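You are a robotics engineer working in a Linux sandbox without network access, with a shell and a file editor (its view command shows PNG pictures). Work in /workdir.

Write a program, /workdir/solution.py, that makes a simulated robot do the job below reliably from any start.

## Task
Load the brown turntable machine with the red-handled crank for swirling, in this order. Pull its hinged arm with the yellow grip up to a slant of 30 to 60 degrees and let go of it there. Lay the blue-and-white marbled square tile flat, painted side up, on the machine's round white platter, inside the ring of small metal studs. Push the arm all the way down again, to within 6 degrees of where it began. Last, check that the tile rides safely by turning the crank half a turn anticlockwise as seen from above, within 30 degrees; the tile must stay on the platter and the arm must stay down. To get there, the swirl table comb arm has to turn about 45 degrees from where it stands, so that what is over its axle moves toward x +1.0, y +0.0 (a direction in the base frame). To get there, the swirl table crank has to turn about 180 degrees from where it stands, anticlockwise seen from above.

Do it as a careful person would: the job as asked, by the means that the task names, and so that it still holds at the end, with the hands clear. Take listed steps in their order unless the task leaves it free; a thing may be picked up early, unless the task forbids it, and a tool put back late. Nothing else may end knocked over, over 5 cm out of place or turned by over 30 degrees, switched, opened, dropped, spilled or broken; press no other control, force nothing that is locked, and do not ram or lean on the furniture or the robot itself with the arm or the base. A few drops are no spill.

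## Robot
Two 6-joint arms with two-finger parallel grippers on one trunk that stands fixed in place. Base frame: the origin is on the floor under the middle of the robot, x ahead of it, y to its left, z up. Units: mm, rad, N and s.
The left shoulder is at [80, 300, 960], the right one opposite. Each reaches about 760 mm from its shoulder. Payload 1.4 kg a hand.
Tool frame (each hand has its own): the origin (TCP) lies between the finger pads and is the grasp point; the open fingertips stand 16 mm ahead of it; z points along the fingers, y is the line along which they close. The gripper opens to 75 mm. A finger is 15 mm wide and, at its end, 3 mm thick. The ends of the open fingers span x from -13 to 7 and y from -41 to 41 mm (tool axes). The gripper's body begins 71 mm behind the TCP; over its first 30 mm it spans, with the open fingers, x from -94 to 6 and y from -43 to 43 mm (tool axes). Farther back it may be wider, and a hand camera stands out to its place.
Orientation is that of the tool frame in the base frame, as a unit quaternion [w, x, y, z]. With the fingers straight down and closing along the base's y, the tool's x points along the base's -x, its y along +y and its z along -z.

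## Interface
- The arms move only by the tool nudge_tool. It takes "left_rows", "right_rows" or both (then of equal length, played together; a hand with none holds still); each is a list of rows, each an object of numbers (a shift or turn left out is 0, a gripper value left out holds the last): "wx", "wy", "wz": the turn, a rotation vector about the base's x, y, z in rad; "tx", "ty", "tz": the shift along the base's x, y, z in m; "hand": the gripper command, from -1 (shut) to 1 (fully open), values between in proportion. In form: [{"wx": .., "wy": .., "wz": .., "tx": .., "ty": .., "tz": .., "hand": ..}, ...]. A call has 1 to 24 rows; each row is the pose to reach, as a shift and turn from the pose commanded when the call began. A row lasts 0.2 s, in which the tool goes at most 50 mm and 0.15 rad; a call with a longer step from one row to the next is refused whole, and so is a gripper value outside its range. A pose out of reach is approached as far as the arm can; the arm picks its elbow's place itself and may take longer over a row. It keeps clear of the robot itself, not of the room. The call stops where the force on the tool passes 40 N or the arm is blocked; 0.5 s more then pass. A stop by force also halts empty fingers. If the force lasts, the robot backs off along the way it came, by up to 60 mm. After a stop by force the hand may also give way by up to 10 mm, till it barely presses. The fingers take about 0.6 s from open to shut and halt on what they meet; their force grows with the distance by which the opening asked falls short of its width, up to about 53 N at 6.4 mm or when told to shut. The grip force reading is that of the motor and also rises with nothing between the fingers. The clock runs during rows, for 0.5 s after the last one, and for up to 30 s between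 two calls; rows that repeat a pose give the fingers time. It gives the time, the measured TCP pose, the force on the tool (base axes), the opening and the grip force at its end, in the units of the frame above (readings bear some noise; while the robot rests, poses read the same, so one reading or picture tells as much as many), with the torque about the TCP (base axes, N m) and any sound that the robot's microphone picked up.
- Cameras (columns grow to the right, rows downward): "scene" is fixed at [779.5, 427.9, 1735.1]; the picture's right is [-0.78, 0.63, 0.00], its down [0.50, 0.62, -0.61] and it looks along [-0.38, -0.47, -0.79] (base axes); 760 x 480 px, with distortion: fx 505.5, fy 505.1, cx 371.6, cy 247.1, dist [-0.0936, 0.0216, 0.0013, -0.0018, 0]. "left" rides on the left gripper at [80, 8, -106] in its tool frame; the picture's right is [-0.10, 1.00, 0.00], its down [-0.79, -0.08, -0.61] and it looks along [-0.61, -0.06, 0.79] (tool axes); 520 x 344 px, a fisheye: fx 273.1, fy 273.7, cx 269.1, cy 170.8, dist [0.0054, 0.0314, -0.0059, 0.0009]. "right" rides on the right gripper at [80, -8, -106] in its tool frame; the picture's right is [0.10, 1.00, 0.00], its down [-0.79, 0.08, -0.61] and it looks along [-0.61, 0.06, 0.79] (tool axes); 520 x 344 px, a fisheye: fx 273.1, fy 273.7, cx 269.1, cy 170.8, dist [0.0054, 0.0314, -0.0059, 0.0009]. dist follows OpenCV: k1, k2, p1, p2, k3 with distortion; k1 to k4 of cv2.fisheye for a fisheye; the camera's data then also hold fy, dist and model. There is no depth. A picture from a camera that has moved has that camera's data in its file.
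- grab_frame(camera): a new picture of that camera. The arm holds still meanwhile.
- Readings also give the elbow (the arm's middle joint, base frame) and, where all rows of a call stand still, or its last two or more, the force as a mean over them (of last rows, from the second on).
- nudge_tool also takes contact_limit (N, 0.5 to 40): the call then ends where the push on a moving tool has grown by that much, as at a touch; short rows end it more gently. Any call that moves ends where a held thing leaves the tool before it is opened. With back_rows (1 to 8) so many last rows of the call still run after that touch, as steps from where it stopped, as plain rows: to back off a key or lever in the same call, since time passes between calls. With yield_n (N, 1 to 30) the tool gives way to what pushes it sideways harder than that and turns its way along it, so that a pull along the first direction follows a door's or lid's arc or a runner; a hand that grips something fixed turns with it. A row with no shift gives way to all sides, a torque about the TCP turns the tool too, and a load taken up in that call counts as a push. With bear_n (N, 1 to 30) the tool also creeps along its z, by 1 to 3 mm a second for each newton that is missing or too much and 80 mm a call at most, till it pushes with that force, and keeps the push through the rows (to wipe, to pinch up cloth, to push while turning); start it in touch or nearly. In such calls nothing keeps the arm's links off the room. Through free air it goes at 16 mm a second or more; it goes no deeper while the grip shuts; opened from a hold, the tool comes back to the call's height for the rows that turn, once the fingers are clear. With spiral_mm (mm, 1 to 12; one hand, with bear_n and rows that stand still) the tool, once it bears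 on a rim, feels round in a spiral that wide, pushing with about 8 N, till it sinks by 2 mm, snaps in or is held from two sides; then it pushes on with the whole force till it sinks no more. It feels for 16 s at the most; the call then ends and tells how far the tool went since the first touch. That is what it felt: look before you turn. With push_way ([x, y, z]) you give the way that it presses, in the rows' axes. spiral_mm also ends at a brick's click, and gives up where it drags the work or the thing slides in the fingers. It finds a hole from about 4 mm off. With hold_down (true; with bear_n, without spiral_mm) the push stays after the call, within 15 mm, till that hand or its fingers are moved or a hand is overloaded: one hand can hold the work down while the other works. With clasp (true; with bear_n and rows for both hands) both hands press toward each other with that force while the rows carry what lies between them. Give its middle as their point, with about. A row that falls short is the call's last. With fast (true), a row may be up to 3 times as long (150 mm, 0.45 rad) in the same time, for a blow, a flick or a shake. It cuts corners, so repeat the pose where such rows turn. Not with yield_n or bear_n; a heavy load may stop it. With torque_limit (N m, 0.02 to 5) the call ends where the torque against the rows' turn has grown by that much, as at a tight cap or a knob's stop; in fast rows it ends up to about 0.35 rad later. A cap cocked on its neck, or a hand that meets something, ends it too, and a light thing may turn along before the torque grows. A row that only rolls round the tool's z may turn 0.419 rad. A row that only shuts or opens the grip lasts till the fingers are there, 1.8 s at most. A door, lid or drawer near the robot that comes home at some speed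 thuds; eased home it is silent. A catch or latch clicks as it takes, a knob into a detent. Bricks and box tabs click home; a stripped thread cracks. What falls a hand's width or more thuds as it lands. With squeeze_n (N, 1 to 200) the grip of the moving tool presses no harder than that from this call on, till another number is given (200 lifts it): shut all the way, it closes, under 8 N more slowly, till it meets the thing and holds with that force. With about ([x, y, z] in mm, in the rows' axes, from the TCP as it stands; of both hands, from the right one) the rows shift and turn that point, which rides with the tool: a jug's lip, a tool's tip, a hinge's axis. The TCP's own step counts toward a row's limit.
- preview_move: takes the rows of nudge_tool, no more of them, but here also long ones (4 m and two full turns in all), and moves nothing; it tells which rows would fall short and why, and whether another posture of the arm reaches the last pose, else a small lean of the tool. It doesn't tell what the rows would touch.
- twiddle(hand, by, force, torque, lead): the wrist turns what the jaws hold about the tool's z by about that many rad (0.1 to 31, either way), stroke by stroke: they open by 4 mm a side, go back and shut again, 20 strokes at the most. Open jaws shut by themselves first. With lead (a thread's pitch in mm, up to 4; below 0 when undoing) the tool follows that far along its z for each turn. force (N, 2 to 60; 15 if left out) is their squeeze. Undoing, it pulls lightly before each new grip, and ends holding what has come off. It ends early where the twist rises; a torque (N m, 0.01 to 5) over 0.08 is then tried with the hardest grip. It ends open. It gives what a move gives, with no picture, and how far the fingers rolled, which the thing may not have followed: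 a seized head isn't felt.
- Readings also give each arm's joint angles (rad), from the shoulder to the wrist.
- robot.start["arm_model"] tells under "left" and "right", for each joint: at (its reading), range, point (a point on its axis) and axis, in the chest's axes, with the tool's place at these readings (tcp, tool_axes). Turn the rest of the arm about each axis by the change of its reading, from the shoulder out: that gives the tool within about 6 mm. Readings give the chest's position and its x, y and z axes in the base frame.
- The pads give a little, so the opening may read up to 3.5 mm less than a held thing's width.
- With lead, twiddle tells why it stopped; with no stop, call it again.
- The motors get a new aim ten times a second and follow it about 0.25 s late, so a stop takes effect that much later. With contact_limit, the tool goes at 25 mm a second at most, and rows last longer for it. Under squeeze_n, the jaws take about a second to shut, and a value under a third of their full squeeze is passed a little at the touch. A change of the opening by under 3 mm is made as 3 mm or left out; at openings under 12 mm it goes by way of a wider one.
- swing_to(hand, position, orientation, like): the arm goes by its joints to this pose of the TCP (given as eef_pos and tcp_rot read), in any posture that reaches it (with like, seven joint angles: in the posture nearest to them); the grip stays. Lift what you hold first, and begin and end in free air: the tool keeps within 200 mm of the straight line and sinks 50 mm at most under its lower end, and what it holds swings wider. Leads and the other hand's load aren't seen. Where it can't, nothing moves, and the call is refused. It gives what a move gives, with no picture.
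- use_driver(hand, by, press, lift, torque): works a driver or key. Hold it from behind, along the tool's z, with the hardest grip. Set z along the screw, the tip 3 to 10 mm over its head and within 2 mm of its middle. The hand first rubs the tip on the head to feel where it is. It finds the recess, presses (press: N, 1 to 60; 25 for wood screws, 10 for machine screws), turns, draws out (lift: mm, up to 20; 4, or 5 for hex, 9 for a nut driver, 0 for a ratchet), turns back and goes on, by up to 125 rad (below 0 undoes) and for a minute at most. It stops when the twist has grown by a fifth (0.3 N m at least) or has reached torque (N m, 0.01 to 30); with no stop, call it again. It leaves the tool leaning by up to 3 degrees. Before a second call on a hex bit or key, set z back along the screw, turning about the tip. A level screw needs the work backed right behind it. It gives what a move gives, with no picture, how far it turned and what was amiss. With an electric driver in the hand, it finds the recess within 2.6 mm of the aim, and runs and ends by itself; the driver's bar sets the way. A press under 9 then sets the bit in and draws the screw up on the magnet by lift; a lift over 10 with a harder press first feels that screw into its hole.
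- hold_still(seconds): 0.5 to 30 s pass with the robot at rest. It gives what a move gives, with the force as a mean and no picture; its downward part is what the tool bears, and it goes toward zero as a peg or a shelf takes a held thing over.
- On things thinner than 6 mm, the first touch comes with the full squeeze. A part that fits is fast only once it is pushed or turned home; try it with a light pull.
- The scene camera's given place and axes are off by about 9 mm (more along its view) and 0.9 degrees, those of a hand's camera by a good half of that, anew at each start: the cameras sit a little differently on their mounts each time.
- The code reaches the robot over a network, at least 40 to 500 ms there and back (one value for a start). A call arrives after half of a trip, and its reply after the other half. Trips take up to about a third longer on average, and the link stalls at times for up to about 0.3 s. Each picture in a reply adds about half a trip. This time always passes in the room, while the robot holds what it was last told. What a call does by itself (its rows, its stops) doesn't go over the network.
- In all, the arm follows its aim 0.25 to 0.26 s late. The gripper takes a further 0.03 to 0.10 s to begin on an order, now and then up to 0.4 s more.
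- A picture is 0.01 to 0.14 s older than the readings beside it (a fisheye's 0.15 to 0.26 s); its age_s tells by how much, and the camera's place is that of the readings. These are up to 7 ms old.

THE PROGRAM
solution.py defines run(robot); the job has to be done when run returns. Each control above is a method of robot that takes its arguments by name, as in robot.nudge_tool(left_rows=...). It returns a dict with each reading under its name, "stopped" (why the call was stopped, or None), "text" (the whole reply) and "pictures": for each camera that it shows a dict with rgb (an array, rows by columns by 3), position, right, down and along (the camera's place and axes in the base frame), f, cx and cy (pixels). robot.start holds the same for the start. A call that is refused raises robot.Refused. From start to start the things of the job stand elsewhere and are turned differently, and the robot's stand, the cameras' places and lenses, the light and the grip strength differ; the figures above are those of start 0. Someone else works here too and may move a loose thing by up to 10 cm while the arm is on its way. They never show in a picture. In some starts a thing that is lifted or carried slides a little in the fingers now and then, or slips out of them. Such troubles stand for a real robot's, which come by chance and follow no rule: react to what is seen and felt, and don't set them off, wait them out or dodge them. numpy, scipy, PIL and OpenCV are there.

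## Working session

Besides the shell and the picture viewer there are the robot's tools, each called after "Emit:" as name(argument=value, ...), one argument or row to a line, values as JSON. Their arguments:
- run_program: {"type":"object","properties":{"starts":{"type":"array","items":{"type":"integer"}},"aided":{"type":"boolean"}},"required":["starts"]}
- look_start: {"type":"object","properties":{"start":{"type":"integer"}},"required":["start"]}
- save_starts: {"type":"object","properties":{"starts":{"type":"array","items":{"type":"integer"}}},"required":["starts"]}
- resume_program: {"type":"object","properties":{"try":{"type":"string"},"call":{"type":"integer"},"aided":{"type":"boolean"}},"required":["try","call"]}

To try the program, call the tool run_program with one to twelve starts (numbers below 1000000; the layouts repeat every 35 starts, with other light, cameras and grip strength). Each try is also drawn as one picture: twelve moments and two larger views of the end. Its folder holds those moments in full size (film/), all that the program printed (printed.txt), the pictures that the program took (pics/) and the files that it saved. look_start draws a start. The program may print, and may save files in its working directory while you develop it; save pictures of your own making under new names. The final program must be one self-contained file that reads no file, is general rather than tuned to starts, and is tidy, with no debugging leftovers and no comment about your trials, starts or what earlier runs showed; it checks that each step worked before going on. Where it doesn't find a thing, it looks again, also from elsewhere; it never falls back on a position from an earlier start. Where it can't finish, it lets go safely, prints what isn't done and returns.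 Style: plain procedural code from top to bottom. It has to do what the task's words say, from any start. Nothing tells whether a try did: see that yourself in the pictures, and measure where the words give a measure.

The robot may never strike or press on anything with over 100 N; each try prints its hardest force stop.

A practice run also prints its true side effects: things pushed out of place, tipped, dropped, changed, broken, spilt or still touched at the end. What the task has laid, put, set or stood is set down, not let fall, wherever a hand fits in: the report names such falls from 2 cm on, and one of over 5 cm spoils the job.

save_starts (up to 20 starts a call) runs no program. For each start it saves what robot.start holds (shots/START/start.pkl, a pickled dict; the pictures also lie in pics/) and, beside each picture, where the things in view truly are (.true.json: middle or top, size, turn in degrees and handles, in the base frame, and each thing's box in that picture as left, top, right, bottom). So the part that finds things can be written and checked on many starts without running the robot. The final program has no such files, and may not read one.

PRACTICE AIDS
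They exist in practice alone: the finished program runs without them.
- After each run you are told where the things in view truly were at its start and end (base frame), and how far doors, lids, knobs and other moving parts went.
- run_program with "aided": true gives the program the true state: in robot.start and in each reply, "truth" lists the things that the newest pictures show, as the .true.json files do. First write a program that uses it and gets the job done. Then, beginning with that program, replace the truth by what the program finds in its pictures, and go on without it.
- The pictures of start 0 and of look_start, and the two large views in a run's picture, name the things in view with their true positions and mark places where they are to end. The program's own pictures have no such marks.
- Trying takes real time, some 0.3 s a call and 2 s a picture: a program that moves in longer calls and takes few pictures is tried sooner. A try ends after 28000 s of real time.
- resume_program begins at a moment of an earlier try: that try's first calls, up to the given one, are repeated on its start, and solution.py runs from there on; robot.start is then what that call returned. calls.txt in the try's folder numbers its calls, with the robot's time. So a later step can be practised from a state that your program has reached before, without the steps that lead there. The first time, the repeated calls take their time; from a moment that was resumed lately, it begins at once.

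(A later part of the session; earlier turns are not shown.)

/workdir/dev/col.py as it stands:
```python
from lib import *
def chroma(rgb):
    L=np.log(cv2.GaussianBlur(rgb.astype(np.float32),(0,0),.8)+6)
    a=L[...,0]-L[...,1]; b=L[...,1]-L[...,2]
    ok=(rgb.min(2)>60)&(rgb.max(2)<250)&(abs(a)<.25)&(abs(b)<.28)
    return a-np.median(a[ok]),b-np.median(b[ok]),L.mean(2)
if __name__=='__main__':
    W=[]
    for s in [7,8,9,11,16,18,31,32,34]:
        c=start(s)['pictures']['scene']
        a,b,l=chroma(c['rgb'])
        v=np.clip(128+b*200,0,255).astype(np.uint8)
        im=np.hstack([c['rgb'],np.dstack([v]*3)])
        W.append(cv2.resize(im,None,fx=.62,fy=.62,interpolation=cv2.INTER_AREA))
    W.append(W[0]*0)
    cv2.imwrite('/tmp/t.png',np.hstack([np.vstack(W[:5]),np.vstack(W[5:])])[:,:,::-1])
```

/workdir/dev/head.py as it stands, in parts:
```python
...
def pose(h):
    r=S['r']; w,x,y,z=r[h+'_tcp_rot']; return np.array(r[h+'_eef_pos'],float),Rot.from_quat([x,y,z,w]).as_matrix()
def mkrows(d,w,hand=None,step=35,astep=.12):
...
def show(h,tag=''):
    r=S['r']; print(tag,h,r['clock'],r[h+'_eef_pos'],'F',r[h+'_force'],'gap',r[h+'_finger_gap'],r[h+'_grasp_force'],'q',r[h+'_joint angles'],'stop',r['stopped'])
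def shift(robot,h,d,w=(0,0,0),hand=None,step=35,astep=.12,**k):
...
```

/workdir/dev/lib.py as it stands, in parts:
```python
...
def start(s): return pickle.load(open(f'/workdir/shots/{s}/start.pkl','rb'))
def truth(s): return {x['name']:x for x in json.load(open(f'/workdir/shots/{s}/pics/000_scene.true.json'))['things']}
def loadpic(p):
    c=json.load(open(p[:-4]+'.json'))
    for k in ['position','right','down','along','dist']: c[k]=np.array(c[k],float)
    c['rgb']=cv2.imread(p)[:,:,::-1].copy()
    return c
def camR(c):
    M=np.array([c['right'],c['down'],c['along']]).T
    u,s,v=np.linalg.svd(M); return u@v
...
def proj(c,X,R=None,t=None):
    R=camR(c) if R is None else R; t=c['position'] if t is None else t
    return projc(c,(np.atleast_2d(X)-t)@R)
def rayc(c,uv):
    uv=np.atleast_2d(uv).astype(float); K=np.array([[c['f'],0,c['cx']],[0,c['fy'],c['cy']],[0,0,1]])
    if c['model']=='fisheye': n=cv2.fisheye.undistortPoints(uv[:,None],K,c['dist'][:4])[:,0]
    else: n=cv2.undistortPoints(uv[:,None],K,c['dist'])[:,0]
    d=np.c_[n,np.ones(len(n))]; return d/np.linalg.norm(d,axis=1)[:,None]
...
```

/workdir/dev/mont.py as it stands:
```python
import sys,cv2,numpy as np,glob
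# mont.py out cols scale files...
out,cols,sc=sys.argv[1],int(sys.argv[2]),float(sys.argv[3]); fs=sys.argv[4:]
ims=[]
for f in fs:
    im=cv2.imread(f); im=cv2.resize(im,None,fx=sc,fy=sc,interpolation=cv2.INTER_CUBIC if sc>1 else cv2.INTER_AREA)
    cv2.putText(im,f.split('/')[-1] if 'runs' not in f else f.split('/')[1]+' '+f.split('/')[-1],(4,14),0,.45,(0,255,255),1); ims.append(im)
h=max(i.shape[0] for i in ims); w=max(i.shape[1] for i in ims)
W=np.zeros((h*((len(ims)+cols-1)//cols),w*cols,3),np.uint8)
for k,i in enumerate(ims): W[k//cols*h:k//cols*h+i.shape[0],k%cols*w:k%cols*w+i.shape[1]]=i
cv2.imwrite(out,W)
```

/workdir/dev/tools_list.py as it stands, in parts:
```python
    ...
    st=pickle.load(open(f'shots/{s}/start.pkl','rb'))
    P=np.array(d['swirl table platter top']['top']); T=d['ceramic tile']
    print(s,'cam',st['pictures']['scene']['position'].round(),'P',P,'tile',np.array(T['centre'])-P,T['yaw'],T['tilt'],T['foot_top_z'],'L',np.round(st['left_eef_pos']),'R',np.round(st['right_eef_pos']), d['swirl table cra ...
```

```bash
cd /workdir; grep -h "preview" runs/004_*/printed.txt | grep -v "every row"; python3 dev/mont.py /tmp/t.png 3 1.15 $(ls runs/004_start6/pics/*left.png | tail -n +2) $(ls runs/004_start6/pics/*right.png | tail -n +2)
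```

```text
preview [ 665.    0. 1125.] left hand would fall short: row 4, 5 (row 4: the arm is stretched; short by 14.0 mm and 0.0 rad; no clear posture reaches the last pose from here; it does with the tool turned by [0.0, -0.524, 0.0] rad about the base axes)
```

View /tmp/t.png

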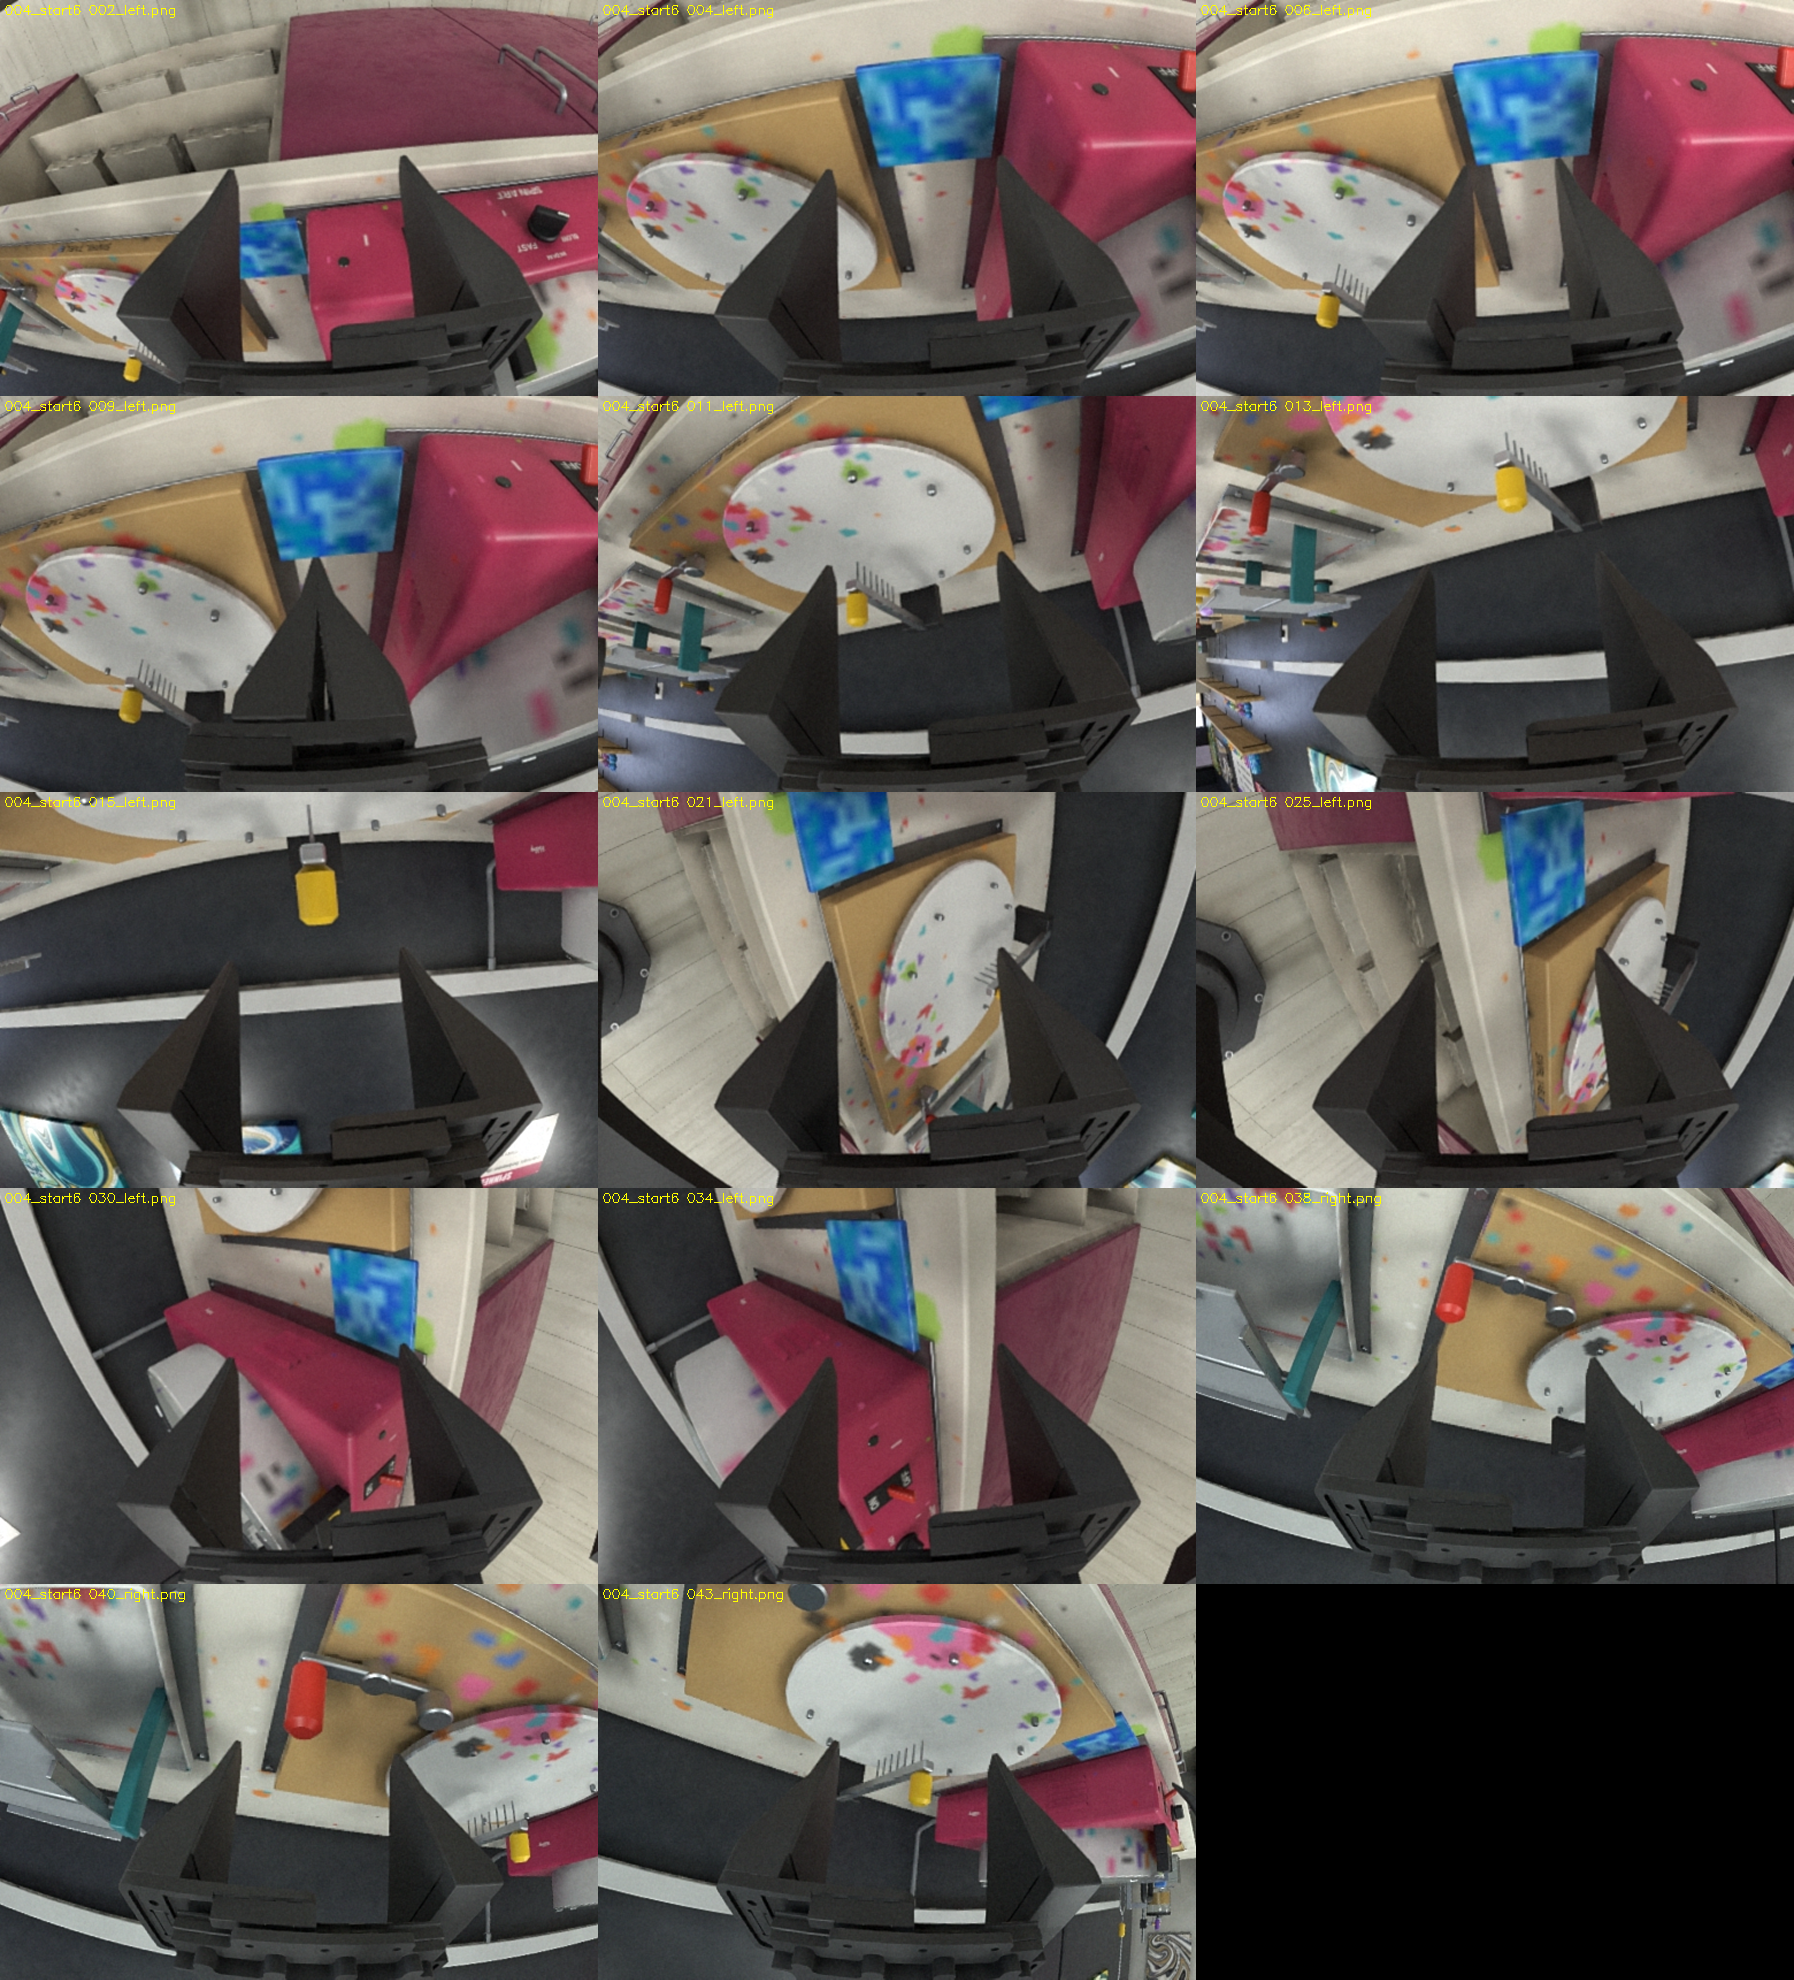

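```bash
cd /workdir/dev; cat > fit0.py <<'E'
from lib import *
from col import chroma
import glob
from scipy.ndimage import map_coordinates
def toolpose(r,h):
    w,x,y,z=r[h+'_tcp_rot']; return np.array(r[h+'_eef_pos'],float),Rot.from_quat([x,y,z,w]).as_matrix()
def fingermask(c,r,h):
    p,R=toolpose(r,h); g=r[h+'_finger_gap']/2; m=np.zeros(c['rgb'].shape[:2],np.uint8)
    for s in(-1,1):
        X=np.array([[7,s*g,16],[-13,s*g,16],[7,s*(g+4),16],[7,s*(g+35),-64],[7,s*g,-71],[-70,s*g,-60],[-20,s*(g+35),-71]])
        cv2.fillConvexPoly(m,cv2.convexHull(proj(c,X@R.T+p).astype(np.int32)),1)
    X=np.array([[7,-75,-62],[7,75,-62],[7,75,-100],[7,-75,-100],[7,0,-100],[7,0,-60]])
    cv2.fillConvexPoly(m,cv2.convexHull(proj(c,X@R.T+p).astype(np.int32)),1)
    return cv2.dilate(m,np.ones((25,25)))>0
def edges(m,C):
    R,x0,x1,y0,y1,zt,zb,zp=m
    a=np.linspace(0,2*np.pi,90,endpoint=False); n=np.c_[np.cos(a),np.sin(a),0*a]
    near=n@C>R
    X=[n*R+np.outer(near*zp,[0,0,1])]; N=[n]
    for A,B,nn in[((x0,y0),(x0,y1),(1,0)),((x1,y0),(x1,y1),(-1,0)),((x0,y0),(x1,y0),(0,1)),((x0,y1),(x1,y1),(0,-1))]:
        t=np.linspace(.04,.96,32)[:,None]; z=zb if np.dot(C[:2]-A,nn)<0 else zt
        X.append(np.c_[np.array(A)*(1-t)+np.array(B)*t,np.full(32,z)]); N.append(np.tile([*nn,0],(32,1)))
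    X=np.vstack(X); N=np.vstack(N); return X,np.cross(N,[0,0,1]),N
def isbrown(m,C,d):
    R,x0,x1,y0,y1,zt,zb,zp=m
    t1=(np.array([x0,y0,zb])-C)/d; t2=(np.array([x1,y1,zt])-C)/d
    hit=np.minimum(t1,t2).max(1)<np.maximum(t1,t2).min(1)
    for z in(0,zp/2,zp):
        p=C+d*((z-C[2])/d[:,2])[:,None]; hit&=np.hypot(p[:,0],p[:,1])>R
    return hit
def measure(c,b,mask,m,R,C,L):
    X,T,N=edges(m,C); u=proj(c,X,R,C); t=proj(c,X+T,R,C)-u; n=np.c_[t[:,1],-t[:,0]]; n/=np.linalg.norm(n,axis=1)[:,None]
    H,W=b.shape; ok=(u[:,0]>4)&(u[:,0]<W-5)&(u[:,1]>4)&(u[:,1]<H-5)&(((X-C)@R)[:,2]>20)
    u=np.where(ok[:,None],u,50)
    A=isbrown(m,C,rayc(c,u+3*n)@R.T); B=isbrown(m,C,rayc(c,u-3*n)@R.T)
    ok&=A!=B; n[B]*=-1; ok&=~mask[u[:,1].astype(int),u[:,0].astype(int)]
    s=np.arange(-L-3,L+3.01,.5); pts=u[:,None]+s[None,:,None]*n[:,None]
    v=map_coordinates(b,[pts[...,1],pts[...,0]],order=1,mode='nearest')
    k=np.array([-1,-1,-1,-1,-1,-1,0,1,1,1,1,1,1])*np.exp(-np.arange(-6,7)**2/18)
    g=np.array([np.correlate(x,k,'valid') for x in v])/k[7:].sum(); j=g.argmax(1); ok&=(g.max(1)>.1)&(j>0)&(j<g.shape[1]-1)
    j=np.clip(j,1,g.shape[1]-2); i=np.arange(len(j)); den=g[i,j-1]-2*g[i,j]+g[i,j+1]
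    off=s[6:-6][j]+.25*(g[i,j-1]-g[i,j+1])/np.where(den<0,den,-1)
    return ok,u+off[:,None]*n,n
def apply(x,R,C,p):
    r=Rot.from_rotvec(x[:3]).as_matrix(); return r@R,p+r@(C-p)+x[3:]
def fit(c,b,mask,m,R0,C0,p,sr,st,x=None):
    x=np.zeros(6) if x is None else x
    for L in[30,22,15,10,6,4,3]:
        R,C=apply(x,R0,C0,p); ok,q,n=measure(c,b,mask,m,R,C,L); X=edges(m,C)[0][ok]; q=q[ok]; n=n[ok]
        def f(x):
            e=((proj(c,X,*apply(x,R0,C0,p))-q)*n).sum(1); s=max(L/6,.6)
            return np.r_[np.sign(e)*np.sqrt(np.log1p((e/s)**2))*.5,x[:3]/sr,x[3:]/st]
        x=least_squares(f,x,x_scale=[.01]*3+[2]*3).x
    e=((proj(c,X,*apply(x,R0,C0,p))-q)*n).sum(1)
    return x,ok,q,n,e
def items():
    out=[]
    for f in sorted(glob.glob('../runs/004_*/*.pkl'))+sorted(glob.glob('../runs/003_*/*.pkl')):
        n=f.split('/')[-1][:-4]
        if n not in('l1','l1c','l2a','l2','l4a','l4','r1','r2','r3','a1','a2','a4','b2'): continue
        d=pickle.load(open(f,'rb')); s=int(f.split('/')[-2].split('start')[1]); P=np.array(truth(s)['swirl table platter top']['top'])
        h='left' if n[0] in'la' else'right'; c=d['pic']; p,R=toolpose(d['r'],h)
        out.append(dict(name=f'{s} {n}',c=c,b=chroma(c['rgb'])[1],mask=fingermask(c,d['r'],h),R=camR(c),C=c['position']-P,p=p-P,sr=.06,st=8,P=P,s=s,Rt=R))
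    for s in range(35):
        c=start(s)['pictures']['scene']; P=np.array(truth(s)['swirl table platter top']['top'])
        out.append(dict(name=f'{s} scene',c=c,b=chroma(c['rgb'])[1],mask=np.zeros((480,760),bool),R=camR(c),C=c['position']-P,p=c['position']-P,sr=.012,st=7,P=P,s=s))
    return out
if __name__=='__main__':
    m=np.array([150,-165,165,-275,160,-15,-41,-12.]); I=items()
    for it in range(4):
        for d in I:
            d['x'],d['ok'],d['q'],d['n'],d['e']=fit(d['c'],d['b'],d['mask'],m,d['R'],d['C'],d['p'],d['sr'],d['st'])
        # joint refinement
        free=[1,2,3,4,5,6,0] if it>1 else [1,2,3,4]
        def f(v):
            mm=m.copy(); mm[free]=v[:len(free)]; out=[]
            for k,d in enumerate(I):
                x=v[len(free)+6*k:][:6]; R,C=apply(x,d['R'],d['C'],d['p'])
                e=((proj(d['c'],edges(mm,apply(d['x'],d['R'],d['C'],d['p'])[1])[0][d['ok']],R,C)-d['q'])*d['n']).sum(1)
                out.append(np.r_[np.sign(e)*np.sqrt(np.log1p((e/.6)**2))*.5,x[:3]/d['sr'],x[3:]/d['st']])
            return out
        v=np.r_[m[free],np.concatenate([d['x'] for d in I])]; nf=len(free)
        for gn in range(6):
            r=f(v); r0=np.concatenate(r); Jm=np.zeros((len(r0),len(v))); off=np.r_[0,np.cumsum([len(a) for a in r])]
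            for i in range(nf): w=v.copy(); w[i]+=.01; Jm[:,i]=(np.concatenate(f(w))-r0)/.01
            for i in range(6):
                h=1e-5 if i<3 else .01; w=v.copy(); w[nf+i::6]+=h; dd=(np.concatenate(f(w))-r0)/h
                for k in range(len(I)): Jm[off[k]:off[k+1],nf+6*k+i]=dd[off[k]:off[k+1]]
            v=v-.7*np.linalg.lstsq(Jm,r0,rcond=None)[0]
        m[free]=v[:nf]; print(m)
    for d in I:
        print(d['name'],np.degrees(d['x'][:3]),d['x'][3:],len(d['e']),(abs(d['e'])<1).sum(),'%.2f'%np.median(abs(d['e'])))
    pickle.dump((m,I),open('fit0.pkl','wb'))
E
time python3 fit0.py
```

```text
[ 150.   -166.49  167.   -256.8   158.33  -15.    -41.    -12.  ]
[ 150.   -166.58  168.19 -255.51  158.16  -15.    -41.    -12.  ]
[ 151.47 -169.24  170.52 -259.63  160.63  -17.21  -39.01  -12.  ]
[ 151.5  -169.37  170.68 -259.89  160.76  -17.41  -38.75  -12.  ]
12 l1 [-2.49  0.45  2.74] [-7.31 -4.73  6.28] 102 96 0.16
12 l1c [-2.68 -0.12  2.85] [ -4.66 -12.91  -0.41] 98 89 0.36
12 l2 [-2.45  1.85  0.98] [-11.46   0.62   1.65] 110 104 0.19
12 l2a [-2.54  1.29  2.02] [-11.71  -1.24   2.79] 108 105 0.15
12 l4 [-1.66  0.97  2.38] [-7.52 -1.28 -4.09] 48 47 0.32
12 l4a [-2.44  1.16  1.79] [-11.04   6.89  -3.4 ] 98 94 0.16
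12 r1 [-2.28 -0.07  4.26] [-8.34 -5.64 -0.94] 100 95 0.20
12 r2 [-2.94  0.33  4.09] [-10.51  -0.45  -0.02] 50 49 0.19
12 r3 [-2.9  -1.06  4.17] [-4.71 -8.78 -3.39] 103 95 0.25
2 l1 [-0.83  1.63  1.32] [ 0.81 -3.31  7.25] 112 103 0.20
2 l1c [-1.17  1.14  1.28] [  3.61 -11.7   -0.44] 96 85 0.30
2 l2 [-0.26  2.14  1.27] [-3.43  2.04  3.61] 107 103 0.18
2 l2a [-0.66  1.82  1.47] [-2.96  0.57  4.48] 111 108 0.14
2 l4 [-1.18  1.86  1.11] [-2.98 -6.73 -5.14] 44 40 0.25
2 l4a [-1.24  1.67  0.83] [-6.51 -2.44 -3.85] 96 93 0.17
2 r1 [ 0.78 -3.13  1.44] [3.56 2.14 1.22] 99 94 0.15
2 r2 [ 0.08 -3.09  1.31] [1.77 3.81 3.76] 49 45 0.15
2 r3 [ 0.89 -3.01  1.47] [3.41 5.74 2.92] 92 87 0.24
6 l1 [ 0.99 -2.68 -0.64] [-0.12 -5.17  0.46] 109 100 0.18
6 l1c [ 0.63 -3.16 -0.54] [  4.01 -13.85  -5.97] 97 80 0.25
6 l2 [ 0.22 -3.26 -0.03] [-3.47 -9.4  10.75] 95 91 0.15
6 l2a [ 0.66 -2.87  0.13] [-0.07 -7.79  2.99] 111 108 0.19
6 l4 [ 0.26 -2.69  0.26] [ -4.74 -10.96   4.53] 61 50 0.21
6 l4a [-0.3  -2.95  0.22] [-5.69 -7.32  3.56] 106 101 0.19
6 r1 [-2.4   0.89  1.49] [-5.85 -7.66  0.84] 103 98 0.16
6 r2 [-2.78  1.13  1.59] [-7.98 -0.67  1.7 ] 50 48 0.19
6 r3 [-2.87 -0.    0.56] [ -1.24 -12.05  -0.55] 102 96 0.26
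0 a1 [ 0.22 -3.21 -0.44] [ 7.3   0.8  -7.28] 76 75 0.14
0 a2 [ 1.11 -3.93 -0.4 ] [ 4.78 -0.27 -4.85] 41 40 0.22
0 a4 [ 0.1 -3.1 -0.4] [ 7.26 -2.6  -4.44] 136 134 0.19
0 b2 [-1.18  0.65  3.2 ] [-0.8  -8.41  1.36] 47 45 0.21
0 scene [-0.48 -0.98  0.84] [ 8.7   5.76 -0.27] 186 181 0.30
1 scene [-0.33 -0.98 -0.13] [ 4.17  3.84 -1.29] 161 140 0.27
2 scene [-0.25  0.   -0.91] [-4.53 -2.3  -7.14] 169 153 0.23
3 scene [-0.23 -0.67  0.31] [ 6.04 -7.07 -0.95] 134 112 0.28
4 scene [ 0.04 -1.46  0.05] [ -1.01  -8.1  -14.12] 182 173 0.26
5 scene [0.34 0.27 0.15] [-0.44 -6.45 -0.57] 147 129 0.25
6 scene [-0.55 -0.09 -0.54] [ 4.27 12.2   4.06] 190 174 0.31
7 scene [-0.25 -0.05  0.39] [ 0.25 -3.58 -5.75] 169 157 0.26
8 scene [-0.94 -0.11 -0.46] [4.92 8.5  3.06] 200 182 0.23
9 scene [ 0.24  0.76 -0.41] [ -6.98 -14.72 -11.31] 150 126 0.20
10 scene [-0.2   0.4  -0.37] [-2.65  5.92  0.65] 183 162 0.21
11 scene [ 0.15 -0.12 -0.27] [ -3.22 -14.63  -9.83] 180 172 0.29
12 scene [-0.52 -0.43 -0.93] [ 6.87  8.71 -2.91] 173 142 0.27
13 scene [ 0.16 -0.27  0.16] [-1.89  9.08 -7.34] 139 130 0.19
14 scene [0.57 0.03 0.27] [11.61  3.46  0.01] 174 148 0.24
15 scene [ 0.17 -0.23 -0.39] [-4.68 -9.66  0.74] 167 159 0.19
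16 scene [0.81 1.31 0.3 ] [-5.33 -6.92 -0.96] 133 117 0.21
17 scene [0.07 0.02 0.31] [  2.97 -11.95   5.69] 122 109 0.20
18 scene [-1.03  1.07 -0.59] [-5.75 11.9   5.04] 190 159 0.29
19 scene [-0.27 -0.21 -0.7 ] [-2.85  1.72 -5.04] 149 134 0.28
20 scene [-0.37 -0.54  0.13] [  2.35  -3.14 -13.17] 187 163 0.25
21 scene [0.7  0.42 0.69] [-2.1   5.1  -6.11] 173 148 0.21
22 scene [0.54 0.93 0.38] [-6.95 19.08  2.05] 194 183 0.19
23 scene [ 0.53  0.64 -0.48] [-2.1   9.01 -1.54] 190 180 0.19
24 scene [0.19 0.45 0.23] [-6.15 -0.05 -8.84] 184 173 0.24
25 scene [ 0.53 -0.58 -0.24] [-0.42 11.09 -6.9 ] 184 169 0.27
26 scene [0.21 1.13 0.04] [-1.28 11.34  2.09] 184 167 0.20
27 scene [-0.54  0.19 -0.23] [-3.51 -7.25 -6.97] 145 134 0.28
28 scene [0.28 0.1  0.2 ] [-0.95  4.95 -8.24] 176 150 0.27
29 scene [0.14 0.09 0.25] [ -5.55   1.11 -13.68] 139 121 0.21
30 scene [-0.36 -0.19 -0.47] [ -3.34  -4.23 -12.77] 172 147 0.28
31 scene [-1.02 -0.51  0.2 ] [-10.9    5.03   7.63] 162 156 0.20
32 scene [-0.07 -0.23  0.14] [-7.31  8.49 11.52] 155 146 0.20
33 scene [-0.68  0.1  -0.14] [ 0.  -6.  -5.9] 157 131 0.24
34 scene [0.66 0.62 0.4 ] [ 1.36 -2.74 -0.25] 175 166 0.22
real	0m20.666s
user	0m24.342s
sys	0m0.610s
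```

```bash
cd /workdir/dev; cat > ov0.py <<'E'
from fit0 import *
m,I=pickle.load(open('fit0.pkl','rb'))
W=[]
for d in I:
    if d['name'] not in('6 l1','6 l1c','6 l4','6 r2'): continue
    c=d['c']; R,C=apply(d['x'],d['R'],d['C'],d['p']); k=1.8
    im=cv2.resize(c['rgb'],None,fx=k,fy=k,interpolation=cv2.INTER_CUBIC)
    def dot(u,col,r=1):
        for a in u: cv2.circle(im,tuple(np.round((a+.5)*k-.5).astype(int)),r,col,-1)
    dot(d['q'][abs(d['e'])<1],(0,255,0));dot(d['q'][abs(d['e'])>=1],(255,0,0),2)
    T=truth(d['s']); t=np.array(T['ceramic tile']['centre'])-d['P']
    dot(proj(c,[t+[a,b,z] for a in(-50,50) for b in(-50,50) for z in(4,-3)],R,C),(255,255,0),2)
    dot(proj(c,[[-8,0,77],[-100,-267,29],[-100,-222,10]],R,C),(0,255,255),2)
    dot(proj(c,[[-220,y,-45] for y in range(-300,400,10)],R,C),(255,0,255),1)
    W.append(im)
cv2.imwrite('/tmp/t.png',np.vstack([np.hstack(W[:2]),np.hstack(W[2:])])[:,:,::-1])
E
python3 ov0.py
```

```text
(no output)
```

View /tmp/t.png

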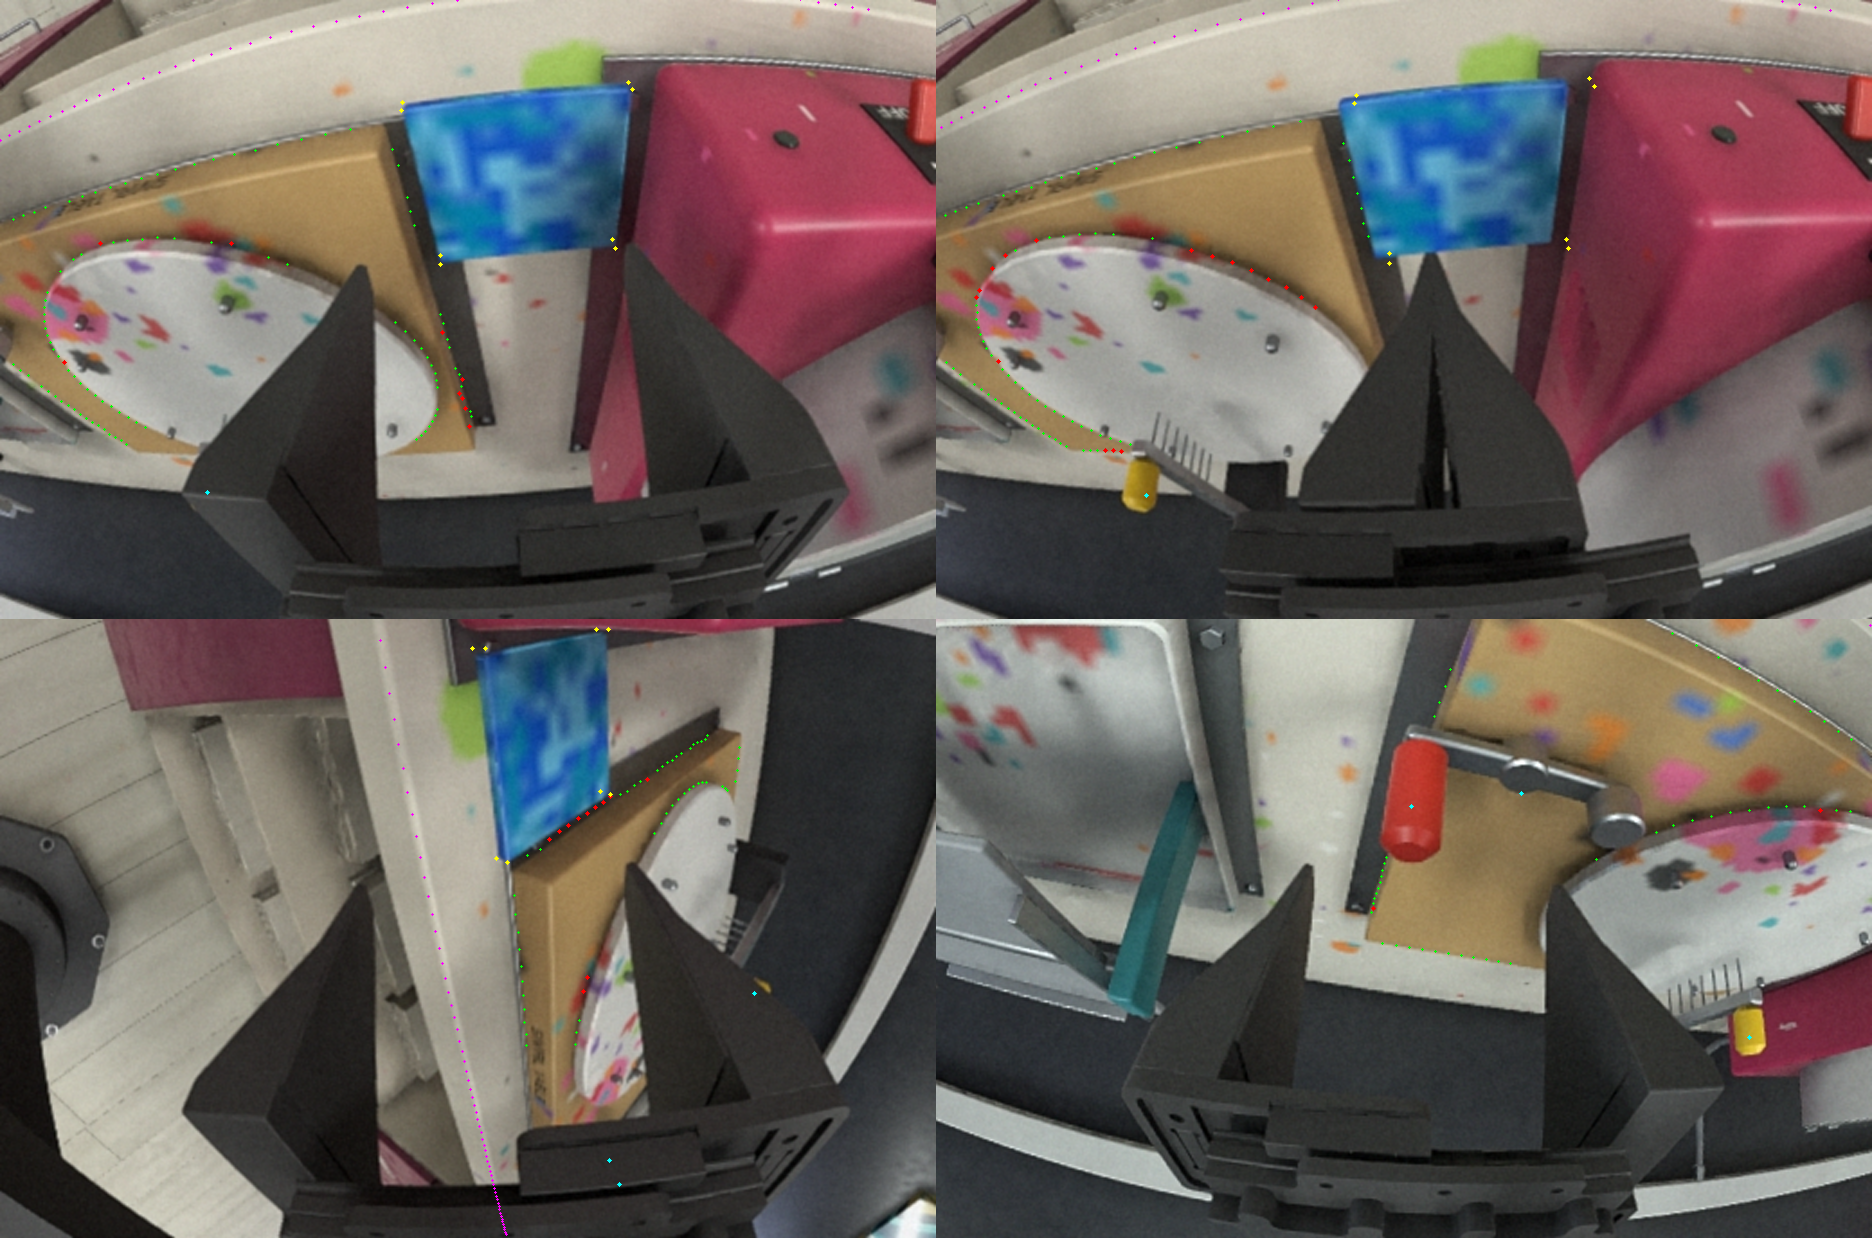

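```bash
cd /workdir/dev; cat > fing.py <<'E'
from fit0 import *
def comp(run,h):
    ims=[]
    for f in sorted(glob.glob(f'../runs/{run}/*.pkl')):
        d=pickle.load(open(f,'rb')); n=f.split('/')[-1]
        if n[0] in ('la' if h=='left' else 'rb') and d['r'][h+'_finger_gap']>73: ims.append(d['pic']['rgb'].max(2)); last=d
    return np.max(ims,0),last
if __name__=='__main__':
  W=[]
  for run,h in[('004_start6','left'),('004_start2','left'),('004_start12','right')]:
    g,d=comp(run,h); c=d['pic']; p,R=toolpose(d['r'],h)
    print(R.T@(c['position']-p), (R.T@camR(c)).T.round(3).tolist())
    k=5; im=cv2.resize(cv2.cvtColor(np.clip(g*2.,0,255).astype(np.uint8),cv2.COLOR_GRAY2BGR)[110:240,110:440],None,fx=k,fy=k,interpolation=cv2.INTER_CUBIC)
    X=np.array([[x,s*y,z] for s in(-1,1) for x,y,z in[(7,37.5,16),(7,40.5,16),(-13,37.5,16),(-3,37.5,16),(7,37.5,0),(7,37.5,-20)]])
    for u in proj(c,X@R.T+p): cv2.circle(im,tuple(((u-110+.5)*k).astype(int)),3,(0,0,255),-1)
    W.append(im)
  cv2.imwrite('/tmp/t.png',np.vstack(W))
E
python3 fing.py
```

```text
[  78.84    8.05 -105.16] [[-0.095, 0.996, 0.001], [-0.788, -0.074, -0.612], [-0.609, -0.059, 0.791]]
[  80.27    8.39 -105.39] [[-0.1, 0.995, 0.0], [-0.787, -0.079, -0.612], [-0.609, -0.061, 0.791]]
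[  80.06   -7.88 -104.97] [[0.099, 0.995, 0.002], [-0.786, 0.079, -0.614], [-0.611, 0.06, 0.79]]
```

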